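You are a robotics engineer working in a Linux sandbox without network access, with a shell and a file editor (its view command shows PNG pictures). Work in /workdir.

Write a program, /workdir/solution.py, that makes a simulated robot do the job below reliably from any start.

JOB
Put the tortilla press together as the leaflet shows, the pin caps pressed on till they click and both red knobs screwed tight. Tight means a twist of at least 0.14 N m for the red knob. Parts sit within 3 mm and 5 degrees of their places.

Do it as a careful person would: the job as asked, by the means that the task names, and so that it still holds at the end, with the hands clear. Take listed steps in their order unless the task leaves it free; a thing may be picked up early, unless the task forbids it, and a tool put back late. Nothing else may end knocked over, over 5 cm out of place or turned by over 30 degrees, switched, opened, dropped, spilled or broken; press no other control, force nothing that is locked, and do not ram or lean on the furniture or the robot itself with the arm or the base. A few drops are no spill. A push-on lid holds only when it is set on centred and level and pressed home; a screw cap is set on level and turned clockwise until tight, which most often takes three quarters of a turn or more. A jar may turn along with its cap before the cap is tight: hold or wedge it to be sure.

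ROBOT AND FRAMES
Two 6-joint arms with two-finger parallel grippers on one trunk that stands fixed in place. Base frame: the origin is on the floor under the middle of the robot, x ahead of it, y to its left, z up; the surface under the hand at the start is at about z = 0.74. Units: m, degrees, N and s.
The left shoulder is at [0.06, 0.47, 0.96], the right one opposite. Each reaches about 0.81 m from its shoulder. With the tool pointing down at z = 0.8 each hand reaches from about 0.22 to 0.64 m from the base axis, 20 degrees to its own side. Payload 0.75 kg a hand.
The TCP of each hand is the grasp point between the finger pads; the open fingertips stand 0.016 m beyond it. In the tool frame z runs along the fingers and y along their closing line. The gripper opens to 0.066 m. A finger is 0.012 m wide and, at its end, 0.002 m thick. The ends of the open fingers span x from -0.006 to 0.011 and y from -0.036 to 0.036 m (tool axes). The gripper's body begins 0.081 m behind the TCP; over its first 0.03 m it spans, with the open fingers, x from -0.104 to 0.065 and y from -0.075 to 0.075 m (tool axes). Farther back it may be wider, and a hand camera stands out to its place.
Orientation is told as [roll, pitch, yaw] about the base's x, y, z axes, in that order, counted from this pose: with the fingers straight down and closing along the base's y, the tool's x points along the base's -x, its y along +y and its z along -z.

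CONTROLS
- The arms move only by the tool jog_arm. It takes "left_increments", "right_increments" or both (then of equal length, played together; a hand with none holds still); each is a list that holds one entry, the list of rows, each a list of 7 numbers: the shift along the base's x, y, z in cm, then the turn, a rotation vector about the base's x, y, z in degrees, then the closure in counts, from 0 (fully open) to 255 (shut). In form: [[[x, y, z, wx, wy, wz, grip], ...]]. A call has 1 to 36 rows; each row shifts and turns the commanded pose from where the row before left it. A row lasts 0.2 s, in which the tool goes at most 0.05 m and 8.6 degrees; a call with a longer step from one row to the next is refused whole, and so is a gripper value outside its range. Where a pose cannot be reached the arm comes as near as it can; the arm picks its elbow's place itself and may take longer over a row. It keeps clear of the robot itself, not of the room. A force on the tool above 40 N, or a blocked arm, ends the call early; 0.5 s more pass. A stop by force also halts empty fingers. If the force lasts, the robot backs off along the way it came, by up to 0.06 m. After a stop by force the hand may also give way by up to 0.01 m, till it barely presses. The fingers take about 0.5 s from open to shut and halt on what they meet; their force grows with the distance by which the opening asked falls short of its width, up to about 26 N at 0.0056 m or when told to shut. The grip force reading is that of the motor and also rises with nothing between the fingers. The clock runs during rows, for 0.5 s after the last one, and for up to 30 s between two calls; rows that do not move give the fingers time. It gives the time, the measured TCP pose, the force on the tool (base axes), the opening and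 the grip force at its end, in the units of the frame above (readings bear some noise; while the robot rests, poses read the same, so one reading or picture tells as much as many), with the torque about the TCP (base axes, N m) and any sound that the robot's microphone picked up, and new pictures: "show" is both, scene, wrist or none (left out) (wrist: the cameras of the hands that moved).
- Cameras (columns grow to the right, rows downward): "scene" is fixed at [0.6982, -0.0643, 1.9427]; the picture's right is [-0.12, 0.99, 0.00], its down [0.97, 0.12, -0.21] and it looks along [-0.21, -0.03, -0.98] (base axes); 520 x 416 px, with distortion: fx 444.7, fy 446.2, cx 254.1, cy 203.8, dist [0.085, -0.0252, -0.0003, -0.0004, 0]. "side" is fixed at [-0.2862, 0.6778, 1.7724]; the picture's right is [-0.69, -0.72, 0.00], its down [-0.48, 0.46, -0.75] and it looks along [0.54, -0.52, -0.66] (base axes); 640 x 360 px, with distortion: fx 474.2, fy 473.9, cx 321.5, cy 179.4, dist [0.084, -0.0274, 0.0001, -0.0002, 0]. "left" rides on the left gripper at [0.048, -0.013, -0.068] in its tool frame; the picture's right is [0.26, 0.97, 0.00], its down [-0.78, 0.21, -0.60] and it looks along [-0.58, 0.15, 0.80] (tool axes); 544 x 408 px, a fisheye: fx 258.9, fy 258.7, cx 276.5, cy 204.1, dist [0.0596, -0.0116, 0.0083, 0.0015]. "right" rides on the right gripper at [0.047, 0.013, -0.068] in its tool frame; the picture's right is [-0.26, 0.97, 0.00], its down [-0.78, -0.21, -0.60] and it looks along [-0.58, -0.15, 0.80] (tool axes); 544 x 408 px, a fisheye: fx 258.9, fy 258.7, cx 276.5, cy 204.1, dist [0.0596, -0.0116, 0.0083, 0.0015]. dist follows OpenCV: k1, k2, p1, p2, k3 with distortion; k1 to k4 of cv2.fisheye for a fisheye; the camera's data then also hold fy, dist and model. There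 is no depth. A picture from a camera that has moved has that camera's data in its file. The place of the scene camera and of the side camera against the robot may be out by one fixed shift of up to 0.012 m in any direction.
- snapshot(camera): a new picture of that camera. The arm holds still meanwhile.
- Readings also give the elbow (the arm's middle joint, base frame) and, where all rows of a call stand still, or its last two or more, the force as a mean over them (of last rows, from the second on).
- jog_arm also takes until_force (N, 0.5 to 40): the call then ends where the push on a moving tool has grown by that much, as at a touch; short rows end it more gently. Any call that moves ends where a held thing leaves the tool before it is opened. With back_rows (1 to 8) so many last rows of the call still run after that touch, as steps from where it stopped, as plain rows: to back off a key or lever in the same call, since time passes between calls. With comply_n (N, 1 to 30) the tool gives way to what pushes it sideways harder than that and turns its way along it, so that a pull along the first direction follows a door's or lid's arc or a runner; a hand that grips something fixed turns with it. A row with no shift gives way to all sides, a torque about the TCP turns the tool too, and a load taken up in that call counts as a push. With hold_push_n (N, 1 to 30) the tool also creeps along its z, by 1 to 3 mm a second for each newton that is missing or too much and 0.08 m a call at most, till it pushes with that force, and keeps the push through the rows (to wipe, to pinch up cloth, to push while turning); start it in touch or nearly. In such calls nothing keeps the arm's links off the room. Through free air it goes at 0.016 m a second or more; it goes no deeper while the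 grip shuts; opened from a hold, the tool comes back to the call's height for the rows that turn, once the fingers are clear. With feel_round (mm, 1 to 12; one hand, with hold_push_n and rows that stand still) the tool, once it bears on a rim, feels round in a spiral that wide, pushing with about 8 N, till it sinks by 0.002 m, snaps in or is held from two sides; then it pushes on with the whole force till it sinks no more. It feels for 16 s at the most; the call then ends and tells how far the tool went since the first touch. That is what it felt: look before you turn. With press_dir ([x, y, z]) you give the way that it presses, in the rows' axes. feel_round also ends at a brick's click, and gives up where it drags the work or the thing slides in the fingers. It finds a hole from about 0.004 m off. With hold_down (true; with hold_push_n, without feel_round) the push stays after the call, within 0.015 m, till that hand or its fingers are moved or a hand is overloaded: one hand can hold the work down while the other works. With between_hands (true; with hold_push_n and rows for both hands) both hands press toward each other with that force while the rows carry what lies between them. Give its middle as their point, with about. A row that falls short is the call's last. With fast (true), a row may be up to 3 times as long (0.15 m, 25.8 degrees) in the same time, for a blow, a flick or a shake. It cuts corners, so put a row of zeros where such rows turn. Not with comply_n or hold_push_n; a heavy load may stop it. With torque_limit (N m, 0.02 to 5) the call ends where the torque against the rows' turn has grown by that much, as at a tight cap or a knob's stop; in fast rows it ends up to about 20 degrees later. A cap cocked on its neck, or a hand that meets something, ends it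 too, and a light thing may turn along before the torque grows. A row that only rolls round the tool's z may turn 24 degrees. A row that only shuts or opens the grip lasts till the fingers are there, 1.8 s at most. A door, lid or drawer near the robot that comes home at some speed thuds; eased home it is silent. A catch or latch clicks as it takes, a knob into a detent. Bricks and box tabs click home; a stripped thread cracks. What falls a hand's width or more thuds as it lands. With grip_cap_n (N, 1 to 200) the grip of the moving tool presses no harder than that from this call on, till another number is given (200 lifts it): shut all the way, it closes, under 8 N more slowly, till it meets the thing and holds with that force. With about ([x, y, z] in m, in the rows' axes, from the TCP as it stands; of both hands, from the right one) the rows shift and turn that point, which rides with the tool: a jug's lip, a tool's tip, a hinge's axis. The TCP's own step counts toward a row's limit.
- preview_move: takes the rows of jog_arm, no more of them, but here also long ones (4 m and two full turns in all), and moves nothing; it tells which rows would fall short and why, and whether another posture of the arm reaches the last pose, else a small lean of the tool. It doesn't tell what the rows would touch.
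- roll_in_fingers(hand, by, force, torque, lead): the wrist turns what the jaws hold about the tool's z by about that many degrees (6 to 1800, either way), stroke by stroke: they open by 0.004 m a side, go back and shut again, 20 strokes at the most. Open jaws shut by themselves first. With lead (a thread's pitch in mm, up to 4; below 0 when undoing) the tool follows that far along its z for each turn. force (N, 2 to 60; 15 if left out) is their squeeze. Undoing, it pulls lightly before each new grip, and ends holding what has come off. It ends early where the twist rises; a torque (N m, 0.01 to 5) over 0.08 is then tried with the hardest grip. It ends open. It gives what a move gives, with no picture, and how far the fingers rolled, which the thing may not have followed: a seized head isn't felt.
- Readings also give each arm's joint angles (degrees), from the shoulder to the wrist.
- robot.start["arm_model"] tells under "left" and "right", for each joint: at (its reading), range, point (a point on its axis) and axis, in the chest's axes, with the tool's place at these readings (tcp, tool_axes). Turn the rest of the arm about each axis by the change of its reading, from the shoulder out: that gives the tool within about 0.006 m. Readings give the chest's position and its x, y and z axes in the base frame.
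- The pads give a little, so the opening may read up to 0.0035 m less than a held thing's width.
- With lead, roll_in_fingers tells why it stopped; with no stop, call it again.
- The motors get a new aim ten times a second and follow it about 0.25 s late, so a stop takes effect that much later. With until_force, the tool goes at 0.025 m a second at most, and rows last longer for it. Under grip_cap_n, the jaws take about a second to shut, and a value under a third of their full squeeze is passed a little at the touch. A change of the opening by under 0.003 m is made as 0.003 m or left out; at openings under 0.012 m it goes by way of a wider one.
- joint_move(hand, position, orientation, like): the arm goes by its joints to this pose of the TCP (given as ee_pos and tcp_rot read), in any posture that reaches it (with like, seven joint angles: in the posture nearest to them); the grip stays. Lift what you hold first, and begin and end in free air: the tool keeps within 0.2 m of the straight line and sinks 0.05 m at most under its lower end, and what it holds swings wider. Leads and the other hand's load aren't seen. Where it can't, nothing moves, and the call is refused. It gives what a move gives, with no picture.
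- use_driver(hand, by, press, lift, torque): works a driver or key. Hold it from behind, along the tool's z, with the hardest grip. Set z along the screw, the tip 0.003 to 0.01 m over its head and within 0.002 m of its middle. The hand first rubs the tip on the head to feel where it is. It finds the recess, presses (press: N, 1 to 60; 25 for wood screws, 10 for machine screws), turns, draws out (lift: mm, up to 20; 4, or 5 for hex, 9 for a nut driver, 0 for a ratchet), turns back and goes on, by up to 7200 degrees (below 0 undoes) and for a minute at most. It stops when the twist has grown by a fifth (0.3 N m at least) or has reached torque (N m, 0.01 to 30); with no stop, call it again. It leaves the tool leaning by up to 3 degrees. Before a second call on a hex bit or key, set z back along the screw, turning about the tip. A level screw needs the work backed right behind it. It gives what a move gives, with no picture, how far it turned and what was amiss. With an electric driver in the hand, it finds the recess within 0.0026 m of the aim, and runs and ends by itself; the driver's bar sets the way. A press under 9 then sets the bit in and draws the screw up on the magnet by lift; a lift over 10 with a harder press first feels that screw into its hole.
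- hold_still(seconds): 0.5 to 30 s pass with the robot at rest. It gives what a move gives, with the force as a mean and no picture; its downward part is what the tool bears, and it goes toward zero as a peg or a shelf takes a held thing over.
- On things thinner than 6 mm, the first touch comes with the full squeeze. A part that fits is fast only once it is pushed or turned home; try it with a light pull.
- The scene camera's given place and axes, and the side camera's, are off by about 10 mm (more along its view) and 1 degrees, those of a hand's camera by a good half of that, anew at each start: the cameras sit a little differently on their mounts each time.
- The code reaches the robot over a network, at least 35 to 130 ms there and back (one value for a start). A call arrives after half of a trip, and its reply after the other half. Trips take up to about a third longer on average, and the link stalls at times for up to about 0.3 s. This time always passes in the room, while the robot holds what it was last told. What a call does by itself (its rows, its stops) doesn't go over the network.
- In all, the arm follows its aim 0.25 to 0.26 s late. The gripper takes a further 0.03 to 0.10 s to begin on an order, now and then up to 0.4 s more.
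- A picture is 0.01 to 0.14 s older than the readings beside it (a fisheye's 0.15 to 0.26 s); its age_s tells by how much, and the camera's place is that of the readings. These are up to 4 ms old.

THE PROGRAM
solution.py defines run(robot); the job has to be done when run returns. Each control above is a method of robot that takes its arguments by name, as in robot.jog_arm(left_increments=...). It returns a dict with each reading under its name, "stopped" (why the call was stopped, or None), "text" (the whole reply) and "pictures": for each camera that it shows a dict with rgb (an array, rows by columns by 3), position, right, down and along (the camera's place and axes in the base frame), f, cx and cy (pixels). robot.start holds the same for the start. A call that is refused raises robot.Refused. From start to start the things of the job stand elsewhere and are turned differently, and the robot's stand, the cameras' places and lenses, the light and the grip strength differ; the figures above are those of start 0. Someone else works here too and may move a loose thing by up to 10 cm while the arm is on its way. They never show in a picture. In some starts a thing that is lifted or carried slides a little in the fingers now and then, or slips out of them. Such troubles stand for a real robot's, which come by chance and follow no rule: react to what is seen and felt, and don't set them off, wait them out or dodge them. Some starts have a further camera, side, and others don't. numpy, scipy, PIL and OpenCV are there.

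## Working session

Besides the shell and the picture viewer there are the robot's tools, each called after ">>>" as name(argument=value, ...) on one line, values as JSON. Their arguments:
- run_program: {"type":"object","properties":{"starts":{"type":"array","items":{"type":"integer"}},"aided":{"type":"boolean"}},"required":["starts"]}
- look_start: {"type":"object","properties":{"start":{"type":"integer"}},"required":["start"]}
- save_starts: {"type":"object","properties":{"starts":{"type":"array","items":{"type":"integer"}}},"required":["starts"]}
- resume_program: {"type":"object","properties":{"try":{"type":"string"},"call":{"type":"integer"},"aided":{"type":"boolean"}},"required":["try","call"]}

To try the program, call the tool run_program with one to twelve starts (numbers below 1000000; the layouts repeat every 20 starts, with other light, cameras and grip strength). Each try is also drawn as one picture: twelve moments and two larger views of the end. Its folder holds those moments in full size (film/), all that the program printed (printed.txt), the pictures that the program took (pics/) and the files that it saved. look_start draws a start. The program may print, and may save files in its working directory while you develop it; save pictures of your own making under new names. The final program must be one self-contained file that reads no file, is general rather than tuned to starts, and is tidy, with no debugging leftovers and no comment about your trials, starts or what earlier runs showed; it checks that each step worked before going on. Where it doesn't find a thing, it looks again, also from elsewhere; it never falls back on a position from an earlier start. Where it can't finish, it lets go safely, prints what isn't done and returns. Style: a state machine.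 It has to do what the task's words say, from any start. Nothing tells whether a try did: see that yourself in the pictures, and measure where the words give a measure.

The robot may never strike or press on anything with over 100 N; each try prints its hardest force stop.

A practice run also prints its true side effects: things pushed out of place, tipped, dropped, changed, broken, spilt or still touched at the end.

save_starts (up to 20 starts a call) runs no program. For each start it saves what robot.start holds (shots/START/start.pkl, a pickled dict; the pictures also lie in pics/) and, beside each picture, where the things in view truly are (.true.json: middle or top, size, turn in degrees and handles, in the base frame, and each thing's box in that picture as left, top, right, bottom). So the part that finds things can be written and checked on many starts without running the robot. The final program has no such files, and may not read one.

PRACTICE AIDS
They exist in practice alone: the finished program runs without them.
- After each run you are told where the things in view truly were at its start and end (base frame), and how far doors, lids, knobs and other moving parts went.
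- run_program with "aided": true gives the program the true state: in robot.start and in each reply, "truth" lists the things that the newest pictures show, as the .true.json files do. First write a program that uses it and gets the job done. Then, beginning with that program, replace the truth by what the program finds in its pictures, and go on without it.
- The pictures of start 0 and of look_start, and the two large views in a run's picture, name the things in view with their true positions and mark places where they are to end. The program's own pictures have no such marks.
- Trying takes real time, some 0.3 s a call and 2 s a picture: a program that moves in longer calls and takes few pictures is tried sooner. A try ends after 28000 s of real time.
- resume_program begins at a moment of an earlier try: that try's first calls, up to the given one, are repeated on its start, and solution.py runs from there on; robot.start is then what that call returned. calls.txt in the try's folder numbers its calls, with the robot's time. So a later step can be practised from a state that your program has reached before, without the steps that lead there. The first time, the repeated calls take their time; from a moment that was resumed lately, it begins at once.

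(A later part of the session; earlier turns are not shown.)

```bash
cd /workdir && cat src/c_vision.py && cat src/d_world.py
```

```text
# ---------------------------------------------------------------- pictures

def ramp(value, low, high):
    return np.clip((value - low) / (high - low), 0, 1)


def sample(image, uv):
    uv = uv.astype(np.float32)
    return cv2.remap(image, uv[..., 0], uv[..., 1], cv2.INTER_LINEAR, borderMode=cv2.BORDER_CONSTANT)


class Picture:
    """One camera picture with the robot's state at that time. Colours are judged against the tablecloth's."""

    def __init__(self, camera, data, state, tone=None):
        self.camera, self.state = camera, state
        self.focal, self.centre = np.float32([[data["f"], data["fy"]], [data["cx"], data["cy"]]])
        self.dist, self.fisheye = data["dist"], data["model"] == "fisheye"
        self.raw = data["rgb"]
        self.size = np.array(self.raw.shape[1::-1])
        self.tone, self.maps = tone, None

    def develop(self):
        """Work out the smoothed picture and how much each pixel looks like each colour."""
        if self.maps:
            return
        rgb = cv2.GaussianBlur(self.raw.astype(np.float32), (0, 0), 0.65)
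        log = np.log(rgb + 6)
        red, yellow = log[..., 0] - log[..., 1], log[..., 1] - log[..., 2]
        if self.tone is None:
            cloth = (red < 0.02) & (yellow < 0.1) & (rgb[..., 1] > 70)
        else:
            cloth = (np.abs(red - self.tone[0]) < 0.07) & (np.abs(yellow - self.tone[1]) < 0.09) & (rgb[..., 1] > 70)
        if cloth.sum() > (50 if self.tone is None else 8000):
            self.tone = [float(np.median(v[cloth])) for v in (red, yellow, rgb[..., 1])]
        self.tone = self.tone or [-0.15, -0.08, 170.0]
        red, yellow, light = red - self.tone[0], yellow - self.tone[1], rgb.max(2) / self.tone[2]
        lit = ramp(light, 0.07, 0.14)
        scarlet = ramp(red - 0.8 * np.maximum(yellow - 0.2, 0), 0.6, 0.85) * lit
        green = ramp(yellow - 2 * red, 0.35, 0.6) * ramp(-red, -0.06, 0.06) * lit
        warmth = red + 0.3 * np.minimum(yellow, red) - 0.14 * ramp(-light, -0.45, -0.25)
        wood = ramp(warmth, 0.24, 0.37) * (1 - ramp(red, 0.9, 1.1)) * lit
        paper = ramp(red, 0.09, 0.15) * ramp(-red, -0.34, -0.27) * ramp(-yellow, -0.33, -0.26) * ramp(light, 0.55, 0.7)
        cloth = ramp(-red, -0.2, -0.1) * (1 - green) * ramp(light, 0.25, 0.4)
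        self.maps = [wood, scarlet, green, paper, np.ones_like(wood), cloth]
        self.rgb = rgb * (170 / self.tone[2])
        dim = 0.45 * ramp(-light, -0.3, -0.2)
        glossy = [np.maximum(m, cv2.dilate(m, np.ones((9, 9))) * (1 - cloth) * 0.7) for m in (scarlet, green)]
        brown = np.maximum(wood, 0.7 * ramp(red, 0.2, 0.3) * ramp(-red, -1.1, -0.9) * ramp(light, 0.15, 0.25))
        self.insides = [np.maximum(m, dim * (1 - cloth)) for m in (brown, *glossy)] + self.maps[PAPER:]
        self.valid = np.zeros_like(wood)
        self.valid[2:-2, 2:-2] = 1
        if self.fisheye:
            rows, columns = np.indices(wood.shape)
            self.valid *= np.hypot(columns - self.centre[0], rows - self.centre[1]) < 0.525 * self.size[0]

    def shelve(self):
        self.maps = self.insides = self.rgb = self.valid = None

    def project(self, points):
        """Pixels of points given in the camera's frame."""
        x, y, z = points[..., 0], points[..., 1], points[..., 2]
        k, r = self.dist, np.hypot(x, y) + 1e-9
        if self.fisheye:
            t = np.minimum(np.arctan2(r, z), 1.7)
            s = t * t
            gain = t * (1 + s * (k[0] + s * (k[1] + s * (k[2] + s * k[3])))) / r
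        else:
            t = np.minimum(r / np.maximum(z, 1e-3), 1.2)
            gain = t * (1 + t * t * (k[0] + t * t * k[1])) / r
        return points[..., :2] * gain[..., None] * self.focal + self.centre

    def shows(self, uv):
        inside = np.all((uv > 2) & (uv < self.size - 3), -1)
        return inside & (norm(uv - self.centre, axis=-1) < 0.52 * self.size[0]) if self.fisheye else inside

    def silhouette(self, shape, C):
        mask = np.zeros(self.raw.shape[:2], np.uint8)
        for piece in shape.pieces:
            if len(piece) < 40:
                piece = np.vstack([(piece[:, None] * w + piece * (1 - w)).reshape(-1, 3) for w in (0.25, 0.5)])
            uv = self.project(apply(C, piece)).astype(np.float32)
            if not np.all(np.abs(uv - self.size / 2) < self.size * 0.62, 1).any():
                continue
            cv2.fillConvexPoly(mask, np.round(cv2.convexHull(uv) * 8).astype(np.int32), 1, shift=3)
        return mask


def cast_all(scene, rays):
    """Distance to the first of the (shape, pose) pairs that each ray from the camera meets, and its index."""
    best, who = np.full(len(rays), np.inf), np.full(len(rays), -1)
    for k, (shape, C) in enumerate(scene):
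        to = apply(C, shape.bound[:3])
        near = np.flatnonzero(to @ to - np.maximum(rays @ to, 0) ** 2 < shape.bound[3] ** 2)
        if len(near):
            t = shape.cast(-C[:3, 3] @ C[:3, :3], rays[near] @ C[:3, :3])
            closer = t < best[near]
            best[near[closer]], who[near[closer]] = t[closer], k
    return best, who


class Edges:
    """The edges of a shape that should show in a picture, each with the brightness steps found across it."""

    def __init__(self, picture, shape, C, others, spacing=3.0, limit=450):
        self.picture, self.shape = picture, shape
        origin = -C[:3, 3] @ C[:3, :3]
        sight = shape.P - origin
        far = norm(sight, axis=1)
        sight /= far[:, None]
        a, b = np.sum(sight * shape.A, 1), np.sum(sight * shape.B, 1)
        rim = (a < 0) != (b < 0)
        length = picture.focal[0] * shape.step / far * np.sqrt(np.maximum(1 - np.sum(sight * shape.T, 1) ** 2, 0))
        use = (rim | ((np.maximum(a, b) < -0.12) & ~shape.smooth)) & (shape.rank < length / spacing)
        use[use] = picture.shows(picture.project(apply(C, shape.P[use])))
        use = np.flatnonzero(use)
        use = np.sort(use[np.argsort(shape.rank[use] / length[use])[:2 * limit]])
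        out = unit(shape.A[use] + shape.B[use])
        along = np.where(shape.smooth[use, None], unit(np.cross(out, sight[use])), shape.T[use])
        side = unit(np.cross(along, sight[use]))
        side *= np.where(np.sum(side * out, 1) < 0, -1, 1)[:, None]
        points, side = apply(C, shape.P[use]), side @ C[:3, :3].T
        pixel = far[use, None] / picture.focal[0]
        clear = shape.cast(origin, unit(shape.P[use] + 2e-4 * out - origin)) > far[use] - 5e-4
        scene = [(shape, C)] + others
        outer, behind = cast_all(scene, unit(points + 1.5 * pixel * side))
        inner = cast_all(others, unit(points - 1.5 * pixel * side))[0]
        keep = clear & (inner > far[use] - 0.001) & ((outer > far[use] - 0.002) | (behind == 0))
        keep &= np.cumsum(keep) * 0.618034 % 1 < limit / max(keep.sum(), 1)
        alike = np.array([s.material == shape.material for s, _ in scene] + [False])
        self.index, self.side = use[keep], side[keep]
        self.points, self.rim = shape.P[self.index], rim[self.index]
        self.colour, self.mark = shape.colour[self.index], shape.mark[self.index]
        self.free = self.rim & (behind[keep] < 0) & ~self.mark
        self.strong = self.rim & ~self.mark & (~alike[behind[keep]] | (self.colour != WOOD) & (behind[keep] > 0))
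        self.along = along[keep] @ C[:3, :3].T
        self.count = len(self.index)

    def linearise(self, C):
        points = apply(C, self.points)
        uv = self.picture.project(points)
        slope = np.stack([(self.picture.project(points + 1e-6 * e) - uv) * 1e6 for e in np.eye(3)], 2)
        tangent = unit(np.einsum("nij,nj->ni", slope, self.along))
        normal = np.c_[-tangent[:, 1], tangent[:, 0]]
        normal *= np.where(np.einsum("ni,nij,nj->n", normal, slope, self.side) < 0, -1, 1)[:, None]
        push = np.einsum("ni,nij->nj", normal, slope)
        self.uv, self.normal, self.tangent = uv, normal, tangent
        self.J = np.c_[push, np.cross(points - C[:3, 3], push)]

    def scan(self, reach, keep=4):
        """Find the likeliest steps within `reach` pixels to either side of each edge point."""
        picture = self.picture
        step = 0.5 if reach < 12 else 1.0
        offsets = np.arange(-math.ceil(reach) - 4, math.ceil(reach) + 4.01, step)
        grid = self.uv[:, None] + offsets[None, :, None] * self.normal[:, None]
        rgb = sum(sample(picture.rgb, grid + k * self.tangent[:, None]) for k in (-1.2, 0, 1.2)) / 3
        own = np.zeros(grid.shape[:2], np.float32)
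        for colour in np.unique(self.colour):
            own[self.colour == colour] = sample(picture.insides[colour], grid[self.colour == colour])
        cloth, valid = sample(picture.maps[CLOTH], grid), sample(picture.valid, grid)
        one = round(1 / step)

        def at(values, shift):
            return values[:, 3 * one + shift:values.shape[1] - 3 * one + shift]

        def change(shift):
            after, before = at(rgb, shift + one), at(rgb, shift - one)
            return norm(after - before, axis=2), after + before

        (left, _), (rise, level), (right, _) = change(-1), change(0), change(1)
        contrast = rise / np.sqrt(ramp(level.mean(2), -20, 240))
        inside = np.maximum(at(own, -2 * one), at(own, -3 * one))
        plausible = np.where(self.mark[:, None], 1, 0.1 + 0.9 * np.where(self.rim[:, None], inside,
                                                                         np.maximum(inside, at(own, 2 * one))))
        outside = np.maximum(at(cloth, 2 * one), at(cloth, 3 * one))
        weight = np.where(self.free[:, None], 0.45 + 0.55 * outside, np.where(self.strong, 0.8, 0.5)[:, None])
        weight = weight * plausible * ramp(contrast, 5, 24) * (rise >= np.maximum(left, right)) * (at(valid, 0) > 0.99)
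        best = np.argsort(-weight, axis=1)[:, :keep]
        left, rise, right, self.weight = (np.take_along_axis(v, best, 1) for v in (left, rise, right, weight))
        shift = np.clip((left - right) / np.minimum(left - 2 * rise + right, -1e-6) / 2, -0.5, 0.5)
        self.offset = offsets[best + 3 * one] + shift * step
        middle = len(offsets) // 2
        self.seen = valid[:, middle] > 0.99
        self.lit = 0.2 + 0.8 * ramp(rgb[:, middle - 3 * one:middle + 3 * one].max((1, 2)), 55, 100)

    def search(self, cover, reach, rng):
        """The twist within the given covariance that lays the edges on the most steps."""
        root = np.linalg.cholesky(cover + 1e-14 * np.eye(6))
        thin = slice(None, None, 1 + self.count // 160)
        G, offset, weight = self.J[thin] @ root, self.offset[thin], self.weight[thin]
        values, axes = np.linalg.eigh(G.T @ G / len(G))
        tries, blur = rng.normal(size=(1200, 6)) * 1.3, max(reach / 5, 0.8)
        tries[0] = 0
        while True:
            bins = np.arange(-reach - blur, reach + 1.5 * blur, blur / 2)
            table = (weight[:, None] * np.exp(-0.5 * ((bins[:, None] - offset[:, None]) / blur) ** 2)).max(2)
            table[:, [0, -1]] = 0
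            cells = np.clip(np.rint((tries @ G.T - bins[0]) / (blur / 2)), 0, len(bins) - 1).astype(int)
            score = table[np.arange(len(G)), cells].mean(1) - 0.004 * np.sum(tries * tries, 1)
            elite = tries[np.argsort(-score)[:12]]
            if blur < 0.85:
                return root @ elite[0]
            scale = np.minimum(0.6 * blur / np.sqrt(np.maximum(values, 1e-9)), 0.7)
            tries = np.vstack([elite, np.repeat(elite, 50, 0) + (rng.normal(size=(600, 6)) * scale) @ axes.T])
            blur = max(blur * 0.65, 0.8)

    def settle(self, start, cover, before):
        """Robust least squares from the twist `start`; `before` is how far the pose has left its prior already."""
        prior, d = np.linalg.inv(cover + 1e-14 * np.eye(6)), start
        J = np.c_[self.J, self.rim]
        for width in (1.6, 1.2, 1.0, 0.9):
            miss = self.offset - (self.J @ d)[:, None]
            fit = self.weight / (1 + (miss / width) ** 2) ** 2
            pick = np.argmax(fit, 1)[:, None]
            self.miss, w, self.found = (np.take_along_axis(v, pick, 1)[:, 0] for v in (miss, fit, self.weight))
            w = w * 5 / max(1, w.sum() / 40)
            H, g = J.T @ (w[:, None] * J), J.T @ (w * self.miss)
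            swell = H[:6, 6] / (H[6, 6] + 1 / 0.25 ** 2)
            H, g = H[:6, :6] - np.outer(swell, H[6, :6]), g[:6] - swell * g[6]
            move = np.linalg.solve(H + prior, g - prior @ (before + d))
            d, g = d + move, g - H @ move
        self.H, self.g = H, g
        self.good = (np.abs(self.miss) < 1.1) * ramp(self.found, 0.1, 0.4)
        judged = self.strong & self.seen
        self.support = float(np.maximum(self.good, self.lit)[judged].sum())
        self.quality = float(self.good[judged].sum() / max(self.support, 1))
        across = self.normal * (self.good * judged)[:, None]
        self.cornered = np.linalg.eigvalsh(across.T @ across)[0] > 4
        self.score = float(np.sum((self.good - 0.5) * self.seen * np.where(self.strong, 1, 0.5)))
        return d


def fit_shape(picture, shape, C, cover, others, rng):
    """Fit a shape's pose C in the camera's frame, known within `cover`. Returns the pose and its edges, or None."""
    start, edges = C, None
    for attempt in range(4):
        edges = Edges(picture, shape, C, others)
        if edges.strong.sum() < 8:
            return None
        edges.linearise(C)
        scatter = math.sqrt(np.percentile(np.einsum("ni,ij,nj->n", edges.J, cover, edges.J), 85))
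        reach = min(3 * scatter + 1.5, 70) if attempt == 0 else min(3 * scatter + 1.5, 2.5 + 0.25 * moved)
        edges.scan(reach, 4 if reach < 15 else 7)
        shrink = min(1.0, reach / (3 * scatter)) ** 2
        guess = edges.search(cover * shrink, reach, rng) if reach > 3 else np.zeros(6)
        d = edges.settle(guess, cover, twist_to(start, C))
        C, moved = nudged(C, d), np.percentile(np.abs(edges.J @ d), 90)
        if moved < 2.5:
            break
    return C, edges


def mark_contrast(picture, shape, C, scene):
    """How clearly the shape's holes look dark and its studs grey, summed over those in view."""
    total = 0.0
    marks = [(centre, normal, 2.8, 9.0, True) for centre, normal, _, _ in shape.holes]
    marks += [(np.append(v.mean(0)[:2], v[:, 2].min() + 0.002) * 1000, Z, 1.0, 8.0, False)
              for v, colour in zip(shape.pieces, shape.colours) if colour == OTHER]
    for centre, normal, inner, outer, hole in marks:
        ring = unit(lathe([(0, 1)], int(np.argmax(np.abs(normal))), sides=8))
        points = apply(C, (centre + np.vstack([ring * inner, ring * outer])) / 1000)
        far, uv = norm(points, axis=1), picture.project(points)
        facing = -unit(points[0]) @ C[:3, :3] @ normal
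        pixels = picture.focal[0] * (0.007 * facing if hole else 0.004) / far[0]
        if pixels > 2 and picture.shows(uv).all() and (cast_all(scene, unit(points))[0] > far - 0.003).all():
            rgb = sample(picture.rgb, uv[None])[0] + 10
            value = rgb.max(1) if hole else rgb[:, 0] / rgb[:, 2]
            total += min(pixels / 5, 1) * (1 - value[:8].mean() / np.median(value[8:]))
    return total


# ---------------------------------------------------------------- what is where

def sigmas(mm, degrees):
    return np.r_[np.broadcast_to(mm, 3) / 1000, np.radians(np.broadcast_to(degrees, 3))]


def cross_matrix(v):
    return np.array([[0, -v[2], v[1]], [v[2], 0, -v[0]], [-v[1], v[0], 0]])


SIDES = ("left", "right")
STATES = 6 * 26
JOINT_OFFSETS = np.radians([1.0, 0.6, 0.7, 2.8, 2.0, 3.0])
HAND_PLAY = sigmas(0.5, 0.2)
TABLE_PLAY = sigmas((5, 5, 0.05), (0.05, 0.05, 5))


class Node:
    """A frame with an uncertain pose in its parent's frame; it owns six states of the filter."""

    def __init__(self, slot, parent, local):
        self.states, self.parent, self.local = slice(6 * slot, 6 * slot + 6), parent, local

    def pose(self):
        return self.parent.pose() @ self.local if self.parent else self.local

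    def correct(self, local, change):
        self.local = nudged(local, change)

    def jacobian(self, point):
        J = self.parent.jacobian(point) if self.parent else np.zeros((6, STATES))
        R = self.parent.pose()[:3, :3] if self.parent else np.eye(3)
        lever = cross_matrix(self.pose()[:3, 3] - point)
        J[:, self.states] = np.block([[R, lever @ R], [np.zeros((3, 3)), R]])
        return J


class Flange(Node):
    """The tool where the joint readings and their unknown offsets put it."""

    def __init__(self, slot, chain):
        super().__init__(slot, None, np.zeros(6))
        self.chain, self.q, self.cached = chain, None, None

    def read(self, q):
        self.q, self.cached = q, None

    def pose(self):
        if self.cached is None:
            self.cached = self.chain.pose(self.q + self.local)
        return self.cached

    def correct(self, local, change):
        self.local, self.cached = local + change, None

    def jacobian(self, point):
        J = np.zeros((6, STATES))
        J[:, self.states] = self.chain.jacobian(self.q + self.local, point)
        return J


class Part(Node):
    def __init__(self, slot, kind):
        super().__init__(slot, None, np.eye(4))
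        self.kind, self.shape, self.known = kind, SHAPES[kind], False
        self.doubt, self.certainty, self.play = 0, 0.0, TABLE_PLAY


class World:
    """One Kalman filter over the arms' offsets, the cameras' places and the parts' poses."""

    KINDS = ("leaflet", "base", "plate", "lever", "rest", "tall", "tall", "short", "short",
             "pin", "pin", "knob", "knob", "cap", "cap")

    def __init__(self, start):
        self.rng = np.random.default_rng(0)
        self.P = np.zeros((STATES, STATES))
        slots = itertools.count()
        chest = np.array(start["chest position"])
        self.chains = {s: Chain(start["arm_model"][s], chest) for s in SIDES}
        self.flanges = {s: Flange(next(slots), self.chains[s]) for s in SIDES}
        self.hands = {s: Node(next(slots), self.flanges[s], np.eye(4)) for s in SIDES}
        self.state, self.tones, self.cameras = None, {}, {}
        self.set_state(self.read_state(start))
        for name, data in start["pictures"].items():
            axes = Rotation.from_matrix(np.c_[data["right"], data["down"], data["along"]])
            given = frame(data["position"], axes.as_matrix())
            if name in SIDES:
                given = inv(self.flanges[name].pose()) @ given
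            self.cameras[name] = Node(next(slots), self.hands.get(name), given)
        self.parts = [Part(next(slots), kind) for kind in self.KINDS]
        self.nodes = [*self.flanges.values(), *self.hands.values(), *self.cameras.values(), *self.parts]
        self.doubt_calibration()

    def of_kind(self, kind):
        return [p for p in self.parts if p.kind == kind]

    def read_state(self, reply):
        state = {}
        for s in SIDES:
            R = Rotation.from_euler("xyz", reply[s + "_tcp_rot"], degrees=True).as_matrix() @ TOOL_DOWN
            state[s] = (self.chains[s].read(reply[s + "_joint angles"], frame(reply[s + "_ee_pos"], R)),
                        reply[s + "_opening"])
        return state

    def set_state(self, state):
        """Take over joint readings. The farther an arm has moved, the less is known of its hand's play."""
        for s in SIDES:
            moved = np.abs(state[s][0] - self.state[s][0]).max() if self.state else 1.0
            kept, hand = math.exp(-moved / 0.25), self.hands[s]
            self.flanges[s].read(state[s][0])
            hand.local = nudged(np.eye(4), kept * twist_to(np.eye(4), hand.local))
            self.P[hand.states] *= kept
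            self.P[:, hand.states] *= kept
            self.loosen(hand, HAND_PLAY * math.sqrt(1 - kept ** 2))
        self.state = state

    def save(self):
        return self.P.copy(), [node.local for node in self.nodes]

    def restore(self, saved):
        self.P = saved[0].copy()
        for node, local in zip(self.nodes, saved[1]):
            node.correct(local, np.zeros(6))

    def loosen(self, node, sigma):
        """Add uncertainty: six standard deviations, or a covariance."""
        self.P[node.states, node.states] += np.diag(sigma ** 2) if sigma.ndim == 1 else sigma

    def reset(self, node, sigma):
        self.P[node.states] = self.P[:, node.states] = 0
        self.loosen(node, sigma)

    def put(self, part, parent, local, sigma, play=TABLE_PLAY):
        """Give a part a pose in its parent's frame; `play` is how it could shift there unnoticed."""
        part.parent, part.local, part.known, part.doubt, part.play = parent, local, True, 0, play
        self.reset(part, sigma)

    def doubt_calibration(self):
        for s in SIDES:
            self.reset(self.flanges[s], JOINT_OFFSETS)
        for name, camera in self.cameras.items():
            R = camera.local[:3, :3]
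            shift, tilt = ((4, 4, 9), 0.7) if name in SIDES else ((12, 12, 20), 1.2)
            axes = np.kron(np.eye(2), R) * sigmas(shift, tilt)
            self.reset(camera, axes @ axes.T)

    def picture(self, camera, data):
        picture = Picture(camera, data, self.state, self.tones.get(camera))
        picture.develop()
        self.tones[camera] = picture.tone
        return picture

    def posture(self, side):
        return self.flanges[side].q + self.flanges[side].local

    def arm_shapes(self, side, hand=None):
        """The arm's shapes with their poses: as it is, or with the hand at the given pose."""
        chain, half = self.chains[side], self.state[side][1] / 2
        hand, q = (self.hands[side].pose(), self.posture(side)) if hand is None else (hand, chain.solve(hand))
        links = ((chain.shoulder, q[1] + chain.bend), (chain.links(q)[1], q[1] + q[2]))
        return ([(PALM, hand)] + [(f, hand @ frame(Y * half * s)) for f, s in zip(FINGERS, (1, -1))]
                + [(LINK, frame(at, spin(2, q[0]) @ spin(1, pitch))) for at, pitch in links])

    def scene_from(self, camera, without=()):
        """All known shapes with their poses in a camera's frame."""
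        view = inv(self.cameras[camera].pose())
        things = [(p.shape, p.pose()) for p in self.parts if p.known and p not in without] + ROOM
        for side in SIDES:
            things += self.arm_shapes(side)[side == camera:]
        return [(shape, view @ T) for shape, T in things]

    def relation(self, camera, part):
        """A part's pose in a camera's frame, and how it changes with the states."""
        eye, T = self.cameras[camera].pose(), part.pose()
        J = part.jacobian(T[:3, 3]) - self.cameras[camera].jacobian(T[:3, 3])
        return inv(eye) @ T, np.kron(np.eye(2), eye[:3, :3].T) @ J

    def measure(self, picture, part):
        C, A = self.relation(picture.camera, part)
        if not picture.shows(picture.project(apply(C, part.shape.skin))).any():
            return None
        far = norm(apply(C, part.shape.bound[:3]))
        floor = np.diag(sigmas(0.1 + 0.8 * far, 0.1) ** 2)
        cover = A @ self.P @ A.T + floor
        fit = fit_shape(picture, part.shape, C, cover, self.scene_from(picture.camera, [part]), self.rng)
        if fit is None:
            return None
        found, edges = fit
        soften = np.linalg.inv(np.eye(6) + edges.H @ floor)
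        edges.H, edges.g, edges.pose = soften @ edges.H, soften @ edges.g, found
        pull = edges.H @ twist_to(C, found) + edges.g
        shift = cover @ np.linalg.solve(np.eye(6) + edges.H @ cover, pull)
        edges.surprise = math.sqrt(max(shift @ np.linalg.solve(cover, shift), 0))
        edges.doubtful = edges.support >= 20 and (edges.quality < 0.65 or edges.surprise > 4.5)
        return edges

    def absorb(self, camera, part, edges):
        """Iterated Kalman update with one fitted pose."""
        before, change = [n.local for n in self.nodes], np.zeros(STATES)
        for _ in range(4):
            C, A = self.relation(camera, part)
            gain = self.P @ A.T @ np.linalg.inv(np.eye(6) + edges.H @ A @ self.P @ A.T)
            step = gain @ (edges.H @ (twist_to(C, edges.pose) + A @ change) + edges.g) - change
            change += step
            for node, local in zip(self.nodes, before):
                node.correct(local, change[node.states])
            if np.abs(step).max() < 0.004:
                break
        self.P -= gain @ edges.H @ A @ self.P
        self.P = (self.P + self.P.T) / 2

    def stands_level(self, part, other):
        """Learn that a held part has been set on the table on which the other part lies."""
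        point, up = part.pose()[:3, 3], np.r_[part.parent.pose()[2, :3], 0, 0, 0] * 0.0015
        self.loosen(part, np.outer(up, up))
        h = (part.jacobian(point) - other.jacobian(point))[2]
        gain = self.P @ h / (h @ self.P @ h + 0.0001 ** 2)
        change = gain * (other.pose()[2, 3] - point[2])
        for node in self.nodes:
            node.correct(node.local, change[node.states])
        self.P -= np.outer(gain, h @ self.P)

    def check_direction(self, picture, part):
        """Gather what the holes and studs tell about which end is which; turn the part round if it is wrong."""
        flip = frame(R=turn(Z, 180))
        C, scene = self.relation(picture.camera, part)[0], self.scene_from(picture.camera, [part])
        part.certainty += mark_contrast(picture, part.shape, C, scene)
        part.certainty -= mark_contrast(picture, part.shape, C @ flip, scene)
        if part.certainty < 0:
            part.local, part.certainty = part.local @ flip, -part.certainty

    def bare_share(self, picture, part):
        """How much of the place where a part should show is bare cloth."""
        C, shape = self.relation(picture.camera, part)[0], part.shape
        points, middle = apply(C, shape.skin), apply(C, shape.bound[:3])
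        facing = -np.sum(unit(points) * unit(shape.skin_area @ C[:3, :3].T), 1) > 0.4
        points += unit(middle - points) * min(2 * norm(middle) / picture.focal[0], 0.006)
        uv = picture.project(points)
        use = facing & picture.shows(uv)
        use[use] = cast_all(self.scene_from(picture.camera, [part]), unit(points[use]))[0] > norm(points[use], axis=1)
        return float(sample(picture.maps[CLOTH], uv[None, use]).mean()) if use.sum() > 0.3 * facing.sum() + 2 else 0.0

    def track(self, picture, part, may_shift):
        """Fit a part where it is expected; if that doesn't suit, allow for its having shifted."""
        edges = self.measure(picture, part)
        if may_shift and edges and edges.doubtful:
            firm = self.P.copy()
            self.loosen(part, part.play)
            again = self.measure(picture, part)
            needed = max(0.7, edges.quality + (0.15 if edges.surprise < 4.5 else -0.05))
            if again and again.support >= 20 and again.cornered and again.quality > needed:
                note("shifted", part.kind, picture.camera, "%.2f %.1f -> %.2f %.1f" % (edges.quality, edges.surprise, again.quality, again.surprise), twist_to(self.relation(picture.camera, part)[0], again.pose) * np.r_[[1000] * 3, [57.3] * 3])  #D
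                return again
            self.P = firm
        return edges

    def learn(self, picture, part, edges):
        """Take over a fit if it is good enough."""
        edges.taken = edges.quality > 0.55 and edges.support >= 10 and edges.surprise < 6
        if edges.taken:
            self.absorb(picture.camera, part, edges)
            part.doubt = 0
            if part.kind in ("lever", "cap") and part.parent is None:
                self.check_direction(picture, part)
        return edges

    def observe(self, picture, parts, trust=False):
        """Fit these parts in a picture, the doubtful ones last, and learn from the good fits. Returns the fits by
        part. A part hasn't shifted if something that is mounted on it is plainly still in its place."""
        fits, doubtful = {}, []
        for part in parts:
            edges = self.measure(picture, part) if part.known else None
            if edges and edges.doubtful and not trust:
                doubtful.append(part)
            elif edges:
                fits[part] = self.learn(picture, part, edges)
        for part in doubtful:
            anchored = any(p.parent is part and e.taken and e.support >= 40 and e.quality > 0.8 for p, e in fits.items())
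            edges = self.track(picture, part, not anchored)
            if edges:
                fits[part] = self.learn(picture, part, edges)
        for part, edges in fits.items():
            if not edges.taken and not trust:
                part.doubt += 2 if self.bare_share(picture, part) > 0.3 else edges.support >= 25 and edges.quality < 0.3
        return fits
```

```bash
cd /workdir && cat src/h_skills.py && cat src/j_job.py
```

```text
# ---------------------------------------------------------------- looking, taking and putting

SURVEY = ((0.34, 0.16, 0.95, -45, 10), (0.48, 0.21, 0.95, -90, 20), (0.33, 0.13, 0.97, 20, 0),
          (0.45, 0.30, 0.98, 0, 22), (0.30, 0.38, 0.95, -15, -12), (0.42, 0.36, 0.96, -55, 5))


def about(point, origin, sigma):
    """Covariance at a frame's origin of shifts, and of turns about another point."""
    A = np.block([[np.eye(3), cross_matrix(point - origin)], [np.zeros((3, 3)), np.eye(3)]]) * sigma
    return A @ A.T


def swung(T, a, b, centre):
    """T turned about `centre` the shortest way that takes the direction a to b."""
    axis = np.cross(a, b)
    return turned(T, unit(axis), math.degrees(math.atan2(norm(axis), a @ b)), centre)


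class Skills:
    """What the hands can do with loose parts."""

    def __init__(self, robot):
        self.rig = Rig(robot)
        self.world, self.arms = self.rig.world, self.rig.arms
        self.planner, self.base = Planner(self.world), self.world.of_kind("base")[0]

    def other(self, arm):
        return self.arms[SIDES[arm.side == "left"]]

    def park(self):
        """Bring both hands home; one that is hemmed in goes last."""
        for arm in sorted(self.arms.values(), key=lambda arm: arm.route(arm.solve(arm.home), FULL_OPENING) is None):
            arm.park()

    def look(self, *cameras):
        """Take pictures and follow all parts in them. Returns the parts that were seen."""
        seen, world = set(), self.world
        self.pictures = self.rig.shoot(*cameras)
        for picture in self.pictures:
            before = dev_before(world)  #D
            fits = world.observe(picture, sorted(world.parts[1:], key=lambda p: p.parent in world.hands.values()))
            seen |= {part for part, edges in fits.items() if edges.taken}
            dev_overlay(world, picture, fits, before)  #D
        return seen

    def sweep(self, jitter=0.0):
        """Pictures of the whole table from both hands."""
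        pictures = []
        for place in SURVEY:
            x, y, z, yaw, lean = place + self.world.rng.uniform(-1, 1, 5) * (0.02, 0.01, 0, 25, 4) * jitter
            goals = {arm: frame((x, y * arm.sign, z), tool_axes(yaw * arm.sign, lean)) for arm in self.arms.values()}
            self.rig.play({arm: arm.rows(arm.between(arm.posture(), arm.solve(T))) for arm, T in goals.items()})
            pictures += self.rig.shoot(*SIDES)
        return pictures

    def watch(self, targets, toward=None, arms=None, distance=0.17, extra=()):
        """Bring a free hand's camera to where it sees these points. Returns the arm, or None."""
        options = [(*self.planner.viewpoint(arm, targets, toward, distance, extra), arm) for arm in arms or self.arms.values()]
        cost, T, arm = min(options, key=lambda option: option[0])
        note("watch", arm.side, "%.1f" % cost)  #D
        path = arm.route(arm.solve(T), arm.opening) if cost < NEVER else None
        if path is None:
            return None
        arm.follow(path)
        return arm

    def sight(self, arm, part):
        """Look at a part with this hand's camera, to be sure where it is."""
        for _ in range(2):
            if part in self.look(arm.side):
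                return
            if part.doubt >= 2:
                break
        part.doubt = max(part.doubt, 2)
        raise Trouble(f"the {part.kind} isn't where it was")

    def reach_for(self, arm, part, grasp, taken=np.eye(4), spare=0.018, widest=0.0):
        """Bring the open fingers round a part, and shut them. Tells whether they lie flat on it; if they don't,
        they may still stand as far apart as `widest`."""
        direction = part.pose()[:3, 0]

        def target():
            if part.pose()[:3, 0] @ direction < 0:
                raise Trouble(f"the {part.kind} lies the other way round")
            return part.pose() @ taken @ grasp.tool

        arm.travel(backed(target(), 0.055), grasp.width + spare)
        self.sight(arm, part)
        arm.line(backed(target(), 0.022))
        self.sight(arm, part)
        arm.settle(backed(target(), 0.022), 0.002)
        arm.line(target(), 0.008)
        arm.settle(target(), 0.0012, tries=2)
        arm.grip(0.0)
        note("gripped", part.kind, "%.1f" % (arm.width() * 1000), "force", self.rig.reply[arm.side + "_gripper_force"])  #D
        square = -0.0055 < arm.width() - grasp.width < 0.003
        if not square and not 0.015 < arm.width() < widest:
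            self.let_go(arm, grasp.width + spare)
            self.world.loosen(part, TABLE_PLAY)
            raise Trouble(f"the {part.kind} wasn't gripped squarely")
        return square

    def grab(self, arm, part, grasp, taken):
        """Take hold of a part; from now on it is followed in the hand's frame."""
        askew = min(angle(taken, alike) for alike in ALIKE[part.kind]) > 5
        square = self.reach_for(arm, part, grasp, taken, *(0.028, 0.039) if askew else ())
        local = inv(arm.pose()) @ part.pose()
        if square:
            local = local @ taken
            local = swung(local, local[:3, :3] @ grasp.tool[:3, 1], Y, apply(local, grasp.point))
        local = shifted(local, -Y * apply(local, grasp.point)[1])
        cover = self.in_fingers(part, local, (3 if askew else 1.2, 0.6, 1.0), (0.8, 1.5, 1.2))
        spin_about_upright = np.r_[0, 0, 0, local[:3, 2]] * math.radians(8 * askew)
        self.world.put(part, arm.node, local, cover + np.outer(spin_about_upright, spin_about_upright),
                       self.in_fingers(part, local, (3, 0.2, 3), (1, 6, 1)))
        arm.held, arm.grasp, arm.least_width = part, grasp, min(arm.width() - 0.006, 0.016)

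    def pick_up(self, arm, part, grasp, taken):
        self.grab(arm, part, grasp, taken)
        arm.unsettle(part.shape.bound[3] * 4)
        start = arm.pose()
        arm.line(lifted(start, 0.03))
        self.check_hold(arm)
        if arm.pose()[2, 3] < start[2, 3] + 0.012:
            self.planner.most_moment -= 0.7 * (part.kind == "plate")
            arm.restart(arm.aim)
            raise Trouble(f"the {arm.side} hand can't lift the {part.kind} there")

    @staticmethod
    def in_fingers(part, local, mm, degrees):
        cover = about(CONTACT, local[:3, 3], sigmas(mm, degrees))
        if part.kind in ("knob", "pin"):
            axis = np.r_[0, 0, 0, local[:3, 2 if part.kind == "knob" else 0]]
            keep = np.eye(6) - np.outer(axis, axis)
            cover = keep @ cover @ keep
        return cover

    def check_hold(self, arm):
        if arm.width() < arm.least_width:
            raise Trouble(f"the {arm.held.kind} slipped out of the {arm.side} hand")

    def bring(self, arm, T):
        """Carry the held part to the pose T. It may slide in the fingers on the way."""
        arm.travel(T @ inv(arm.held.local))
        self.check_hold(arm)
        self.world.loosen(arm.held, self.in_fingers(arm.held, arm.held.local, (0.6, 0.1, 0.6), (0.2, 1.2, 0.2)))

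    def align(self, arm, goal, cameras, needed, tolerance, point=np.zeros(3), slack=np.zeros(3), tries=4):
        """Look and correct until a point of the held part is where the pose goal() puts it. The `needed` parts have
        to be seen."""
        part, missing = arm.held, set(needed)
        for attempt in range(tries):
            missing -= self.look(*cameras)
            if any(p.doubt >= 2 for p in missing):
                break
            T, spot = goal() @ inv(part.local), apply(part.local, point)
            error = arm.error(T, spot, slack)
            note("align", part.kind, attempt, "%.1f" % (error * 1000), twist_to(arm.pose(), T) * np.r_[[1000] * 3, [57.3] * 3], [p.kind for p in missing])  #D
            if error > tolerance:
                arm.line(T)
                arm.settle(T, tolerance, spot, slack)
            if error < 3 * tolerance and not missing:
                return
        if missing:
            raise Trouble("can't make out the " + " and the ".join(p.kind for p in missing))

    def let_go(self, arm, opening, force=np.zeros(3)):
        arm.relax(force)
        arm.grip(min(opening, FULL_OPENING))
        arm.line(backed(arm.pose(), 0.05), strict=False)

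    def release(self, arm, parent, local, sigma, play=TABLE_PLAY, force=np.zeros(3)):
        """Open the hand, leaving the held part at this pose in the parent's frame."""
        part = arm.held
        arm.unsettle(part.shape.bound[3] * 4)
        self.world.put(part, parent, local, sigma, play)
        arm.held = None
        self.let_go(arm, max(arm.grasp.width, arm.width()) + 0.016, force)
        return part

    def put_down(self, arm, way):
        """Put the held part on the table; it stays turned as it lies in the fingers."""
        self.bring(arm, way[-1] @ arm.grasp.tool @ arm.held.local)

        def place():
            T = way[0] @ arm.grasp.tool @ arm.held.local
            return turned(way[0], Z, heading(T[:3, 0]) - heading(way[0][:3, 0]), way[0][:3, 3])

        self.align(arm, lambda: lifted(place(), 0.012), [arm.side], [], 0.003, tries=2)
        self.stand(arm, place())

    def stand(self, arm, place):
        """Lower the held part onto the table and let go of it."""
        arm.line(lifted(place, -0.001) @ inv(arm.held.local), 0.005, free=False)
        T = shifted(place, (arm.held.pose() - place)[:3, 3] * (1, 1, 0))
        self.sight(arm, self.release(arm, None, T, sigmas((2, 2, 0.2), (0.1, 0.1, 3))))

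    def slide(self, drag):
        """Drag a heavy or distant part over the table."""
        arm, part, grasp, poses, force = self.arms[drag.side], drag.part, drag.grasp, drag.poses, DRAG_FORCES[drag.part.kind]
        self.reach_for(arm, part, grasp, spare=0.010)
        hold = inv(part.pose()) @ arm.pose()
        offset = twist_to(poses[0], part.pose()) * (1, 1, 0, 0, 0, 1)
        stops = [arm.solve(nudged(T, offset * u) @ hold) for T, u in zip(poses, np.linspace(1, 0, len(poses)))]
        count = math.ceil(max(np.sum(norm(np.diff(poses[:, :3, 3], axis=0), axis=1)) / 0.008, angle(poses[0], poses[-1]) / 2.5)) + 4
        path = np.array([np.interp(eased(count), np.linspace(0, 1, len(stops)), q) for q in np.transpose(stops)]).T
        pulls = unit(np.gradient(arm.chain.pose(path)[:, :3, 3], axis=0)) * force * ramp(np.arange(count), -1, 3)[:, None]
        try:
            self.rig.play({arm: [row for q, pull in zip(path, pulls) for row in arm.rows([q], pull)]}, free=False)
        finally:
            T = arm.pose() @ inv(hold)
            self.world.put(part, None, flat(T[0, 3], T[1, 3], heading(T[:3, 0])),
                           about(T[:3, :3] @ grasp.point, 0, sigmas((5, 5, 0.2), (0.05, 0.05, 8))))
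        self.let_go(arm, grasp.width + 0.010)
        self.sight(arm, part)


# ---------------------------------------------------------------- the job

WORK_X, WORK_Y = 0.38, 0.0
ELBOW_ROOM = Shape([(block((-185, -125, 0), (185, 125, 200)), OTHER)])
MOST_ATTEMPTS, MOST_SETBACKS = 18, 40


def leaflet_steps(world):
    """The seats in the leaflet's order. In the base's frame the short uprights are at +x and the front is at -y."""
    (base,), (plate,), (lever,) = (world.of_kind(kind) for kind in ("base", "plate", "lever"))
    short, tall = ([Seat(f"{kind} upright", kind, base, (x, y, 0), lead=(0, 0, 15)) for y in (-SLOT_Y, SLOT_Y)]
                   for kind, x in (("short", SLOT_X), ("tall", -SLOT_X)))
    steps, knobs = short + tall, []
    for part, uprights, place, hole, stud in ((plate, short, (0, 0, 32), (110, 0, 32), PLATE_STUD),
                                              (lever, tall, (16, 0, 78), (-126, 0, 13), LEVER_STUD)):
        bar = Seat(part.kind, part.kind, base, place, lead=hole, needs=uprights)
        x, z = uprights[0].local[0, 3] * 1000, place[2] + hole[2] + (part is lever)
        pin = Seat(f"{part.kind}'s pin", "pin", base, (x, -42.5, z), 90, (93, 0, 0), ["left"], [bar, *uprights])
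        steps += [bar, pin, Seat(f"{part.kind}'s cap", "cap", base, (x, 47, z), 90, (-9, 0, 0), ["right"], [pin])]
        knobs.append(Seat(f"{part.kind}'s knob", "knob", part, stud + 2 * Z, needs=[bar]))
    return steps + knobs


class Job(Fitter):
    """The state machine. Each state is a method that returns the next state."""

    def __init__(self, robot):
        super().__init__(robot)
        self.seats = leaflet_steps(self.world)
        self.work, self.base_ready = flat(WORK_X, WORK_Y, 180), False
        self.seat = self.move = self.arm = None
        self.furthest = self.attempts = self.setbacks = self.final_checks = 0

    def run(self, state="survey"):
        while state != "end":
            dev_checkpoint(self, state)  #D
            try:
                state = getattr(self, state)()
            except (Trouble, ValueError, ArithmeticError, cv2.error) as trouble:
                print(f"Setback: {trouble}.")
                dev_trouble()  #D
                self.setbacks, self.attempts = self.setbacks + 1, self.attempts + 1
                self.planner.whim = 2.0
                exhausted = self.setbacks > MOST_SETBACKS or self.attempts > MOST_ATTEMPTS + 3
                state = "end" if state == "give_up" else "give_up" if exhausted else "recover"
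        undone = [seat.name for seat in self.seats if not seat.done]
        print("Not done: " + ", ".join(undone) + "." if undone else "The press is put together.")

    def survey(self):
        """Calibrate the arms and cameras on the base, and find all parts."""
        world, leaflet = self.world, self.world.parts[0]
        self.rig.unfold()
        pictures = self.rig.shoot("scene")
        world.doubt_calibration()
        for part in world.parts:
            part.known &= part.parent is not None or part is self.base and self.base_ready
        finder = Finder(world, pictures)
        for part, area in ((self.base, (0.2, 0.75, -0.35, 0.3)), (leaflet, TABLE_AREA)):
            T = part.pose() if part.known else finder.candidate(part.kind, area)[0]
            if T is not None:
                world.put(part, None, T, sigmas((20, 20, 0.3), (0.1, 0.1, 4)))
        finder = Finder(world, pictures + self.sweep(min(self.setbacks, 1)))
        if not self.base.known:
            finder.find(["base"])
        finder.calibrate(self.base)
        leaflet.known = False
        finder.renew()
        finder.find_all(fallen=self.setbacks > 0)
        return "take_stock"

    def take_stock(self):
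        """With the hands out of the way, see whether everything is still there, and choose what to do next."""
        self.park()
        if not self.rig.in_step:
            self.rig.unfold()
        self.look("scene")
        self.forget_missing()
        progress = self.base_ready + sum(seat.done for seat in self.seats)
        if progress > self.furthest:
            self.furthest, self.attempts, self.planner.whim = progress, 0, 0.2
        self.attempts += 1
        self.seat = seat = next((seat for seat in self.seats if not seat.done), None)
        if self.attempts > MOST_ATTEMPTS:
            return "give_up"
        if self.attempts == MOST_ATTEMPTS * 2 // 3:
            return "survey"
        if seat is None:
            return "check"
        if not all(part.known for part in self.world.parts if part.kind in ("base", seat.kind)) or self.vanished:
            return "search"
        if not self.base_ready:
            return "place_base"
        if seat.part:
            return "regrip"
        if not all(joined.inspected for joined in seat.needs if joined.kind in ("short", "tall", "plate", "lever")):
            return "inspect"
        return "plan"

    def forget_missing(self):
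        """Parts that the pictures keep speaking against count as lost."""
        fast = [seat.part for seat in self.seats if seat.fast]
        self.vanished = [p for p in self.world.parts if p.known and p not in fast and p.doubt >= (6 if p.parent else 2)]
        for part in self.vanished:
            part.known, part.parent = False, None
            for seat in self.seats:
                if seat.part is part:
                    seat.part, seat.done = None, False
        if not self.base.known and not any(seat.part for seat in self.seats):
            self.base_ready = False

    def search(self):
        note("missing", [p.kind for p in self.world.parts if not p.known])  #D
        before = self.base.pose()
        Finder(self.world, self.rig.shoot("scene") + self.sweep(1.0)).find_all(fallen=True)
        if self.base.pose()[:3, 0] @ before[:3, 0] < 0:
            self.base.local = self.base.local @ frame(R=turn(Z, 180))
        for seat, part in itertools.product(self.seats, self.planner.loose_parts()):
            if part.parent is None and self.base_ready and not seat.part and self.lies_in(seat, part):
                seat.part = part
                self.world.put(part, seat.host, self.seated_pose(seat, part), seat.play, seat.play)
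        return "take_stock"

    @staticmethod
    def lies_in(seat, part):
        """Whether a part is so far in this seat that it will stay."""
        return (seat.kind == part.kind and -0.008 < seat.out(part) < seat.stays and seat.aside(part) < 0.005
                and angle(seat.goal(part, 0.0), part.pose()) < 15)

    def place_base(self):
        """Bring the base to where both hands reach all round it, one end toward the robot."""
        if self.base.pose()[0, 0] > 0:
            self.base.local = self.base.local @ frame(R=turn(Z, 180))
        T = self.base.pose()
        note("base at", T[:2, 3], heading(T[:3, 0]))  #D
        if abs(T[0, 3] - WORK_X) < 0.015 and abs(T[1, 3] - WORK_Y) < 0.025 and abs(wrap(heading(T[:3, 0]), 180)) < 8:
            self.work, self.planner.reserved, self.base_ready = T, [(ELBOW_ROOM, T)], True
            return "plan"
        goals = [(flat(WORK_X + x, WORK_Y + y, yaw), 60 * abs(y)) for x in (-0.005, 0.005) for y in (-0.015, 0, 0.015) for yaw in (0, 180)]
        halfway = [(nudged(T, twist_to(T, goal) * 0.55), fee) for goal, fee in goals if angle(T, goal) < 100]
        drag = self.planner.drag(self.base, goals) or self.planner.drag(self.base, halfway)
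        if not drag:
            raise Trouble("there is no way to bring the base within reach of both hands")
        return self.start_drag(drag)

    def start_drag(self, drag):
        note("drag %.1f" % drag.cost, drag.part.kind, drag.side, drag.grasp.point, drag.poses[-1][:2, 3], [p.kind for p in drag.blockers])  #D
        self.planner.reserved = [(ELBOW_ROOM, self.work)] + [(drag.part.shape, T) for T in drag.poses]
        self.move = drag
        return self.set_aside(drag.blockers) if drag.blockers else "drag"

    def station_for(self, part):
        """Where a part has to go in the end."""
        seat = next(s for s in self.seats if s.kind == part.kind and s.part is None)
        host = self.work if seat.host is self.base else self.work @ seat.needs[0].local
        return seat.station(self.world, host)

    def set_aside(self, parts, depth=0):
        return self.start_moving([(part, self.station_for(part), self.seat) for part in parts], True, depth)

    def start_moving(self, options, aside=False, depth=0):
        """Of these (part, station, seat), choose how one part gets nearer to its station, or just out of the way:
        by a carry, else by a drag, else by first moving what is next to it."""
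        carries = [(self.planner.carry(part, station, aside=aside), seat) for part, station, seat in options]
        if any(carry for carry, _ in carries):
            self.move, self.seat = min((c for c in carries if c[0]), key=lambda c: c[0].cost)
            return "take"
        for part, station, _ in options * (depth < 2):
            drag = self.planner.haul(part, station) if part.kind in DRAG_GRASPS else None
            if drag and not (drag.blockers and aside):
                return self.start_drag(drag)
            near = [p for p in self.planner.loose_parts() if p is not part and self.planner.gap(p, part.pose()[None], part.shape) < 0.05]
            culprits = [p for p in near if self.planner.carry(part, station, [p], aside)]
            if culprits or near and self.planner.carry(part, station, near, aside):
                return self.set_aside(culprits or near, depth + 1)
        raise Trouble(f"no hand can get the {options[0][0].kind}")

    def plan(self):
        """Choose the next move toward filling the next seat, or its twin."""
        loose, options = self.planner.loose_parts(), []
        self.planner.reserved = [(ELBOW_ROOM, self.base.pose())]
        for seat in [seat for seat in self.seats if seat.part is None and seat.name == self.seat.name]:
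            way = np.array([seat.pose(out) for out in np.linspace(0, seat.depth + 0.02, 4)])
            blockers = [p for p in loose if self.planner.gap(p, way, SHAPES[seat.kind]) < 0.02]
            own = [(part, seat.station(self.world).check([part]), seat) for part in loose if part.kind == seat.kind]
            if all(station.mounting().min() >= NEVER for _, station, _ in own):
                near = sorted(loose, key=lambda p: norm((p.pose() - way[-1])[:2, 3]))[:4]
                blockers += [p for k, p in enumerate(near) if seat.station(self.world).check(near[:k + 1]).mounting().min() < NEVER][:1]
            if blockers:
                return self.set_aside(blockers)
            options += own
        return self.start_moving(options)

    def drag(self):
        self.slide(self.move)
        return "take_stock"

    def take(self):
        carry, self.arm = self.move, self.arms[self.move.side]
        self.pick_up(self.arm, carry.part, carry.grasp, carry.taken)
        if not carry.mounts:
            self.put_down(self.arm, carry.way)
            return "take_stock"
        self.bring(self.arm, carry.way[-1])
        return "fit"

    def regrip(self):
        """Take hold again of a part that isn't quite home."""
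        side, grasp, taken = self.planner.hold(self.seat.part, self.seat.sides)
        self.arm = self.arms[side]
        self.grab(self.arm, self.seat.part, grasp, taken)
        return "fit"

    def fit(self):
        fit = {"short": self.fit_upright, "tall": self.fit_upright, "plate": self.fit_bar, "lever": self.fit_bar,
               "pin": self.fit_pin, "cap": self.fit_cap, "knob": self.fit_knob}[self.seat.kind]
        self.seat.done = fit(self.arm, self.seat)
        self.seat.inspected = self.seat.done and self.seat.kind in ("plate", "lever")
        return "take_stock"

    def examine(self, seats, target):
        """Look closely at mounted parts with both hands' cameras."""
        for seat in seats:
            self.world.loosen(seat.part, seat.play * 0.6)
        arms = [arm for arm in self.arms.values() if self.watch([target], Z * 1.2 + Y * arm.sign, [arm])]
        for _ in range(2):
            self.look(*[arm.side for arm in arms] or ["scene"])
        for seat in seats:  #D
            note("examined", seat.name, dev_pose(seat, seat.part))  #D

    def inspect(self):
        """Nothing holds the parts in their seats before they are pinned: see that they haven't shifted."""
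        seats = [seat for seat in self.seat.needs if not seat.inspected]
        self.examine(seats, np.mean([apply(seat.pose(), seat.lead) for seat in seats], 0) + Z * 0.02)
        for seat in seats:
            seat.done = seat.inspected = seat.astray(seat.lead) < (0.002 if seat.needs else 0.0017)
        return "take_stock"

    def check(self):
        """Measure the finished press. A hinged group that has shifted is put right by its knob."""
        self.final_checks += 1
        for knob in self.seats[-2:]:
            bar = knob.needs[0]
            group = [bar, *bar.needs] + [seat for seat in self.seats if seat.name.startswith(bar.name + "'s")]
            self.examine(group, apply(bar.pose(), bar.lead * 0.8))
            self.park()
            worst = max(seat.astray(seat.part.shape.bound[:3]) for seat in (bar, *bar.needs))
            knob.done = worst < (0.002 if self.final_checks < 3 else 0.003)
        return "take_stock" if self.final_checks < 4 and not all(seat.done for seat in self.seats) else "end"

    def recover(self):
        """Free the hands: what they hold stays in its seat if it is far enough in, and is put down if not."""
        for arm in self.arms.values():
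            part = arm.held
            if part and arm.width() < arm.least_width:
                arm.held, part.known, part.parent = None, False, None
            elif part:
                self.free_hand(arm, next((seat for seat in self.seats if seat.part is part), self.seat))
                continue
            if Obstacles(self.world, arm.side).of_arm(arm.posture()[None], arm.width())[0] < 0.02:
                self.let_go(arm, arm.width() + 0.012)
        for seat in self.seats:
            if seat.part and seat.part.parent is not seat.host:
                seat.part, seat.done = None, False
        return "take_stock"

    def free_hand(self, arm, seat):
        part = arm.held
        T = part.pose()
        if self.lies_in(seat, part) and (seat.fast or part.kind != "cap"):
            return self.leave(arm, seat)
        if part.kind == "plate" and T[2, 3] < TABLE + 0.015:
            return self.stand(arm, flat(T[0, 3], T[1, 3], heading(T[:3, 0])))
        if seat.kind == part.kind and seat.out(part) < seat.depth and seat.aside(part) < 0.01:
            arm.line(shifted(arm.pose(), -seat.inward() * (seat.depth + 0.005 - seat.out(part))), 0.005, free=False)
        if seat.part is part:
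            seat.part, seat.done = None, False
        if not self.other(arm).held:
            self.other(arm).park()
        return self.put_down(arm, self.planner.way_down(arm))

    def give_up(self):
        """Let go of whatever is still held, as low as it can be brought, and draw the hands back."""
        for arm in self.arms.values():
            if arm.held:
                drop = apply(arm.held.pose(), arm.held.shape.points)[:, 2].min() - TABLE
                below = Obstacles(self.world, arm.side, other_arm=False)
                steps = np.array([arm.solve(lifted(arm.pose(), -d)) for d in np.linspace(0, drop, 30)])
                clear = np.cumprod(below.of_arm(steps, arm.width(), arm.load()) > 0.001).astype(bool)
                arm.follow(steps[clear] if clear.any() else steps[:1])
                arm.held.known, arm.held = False, None
                self.let_go(arm, FULL_OPENING)
        self.park()
        return "end"


def run(robot):
    return dev_run(robot)  #D
    Job(robot).run()
```

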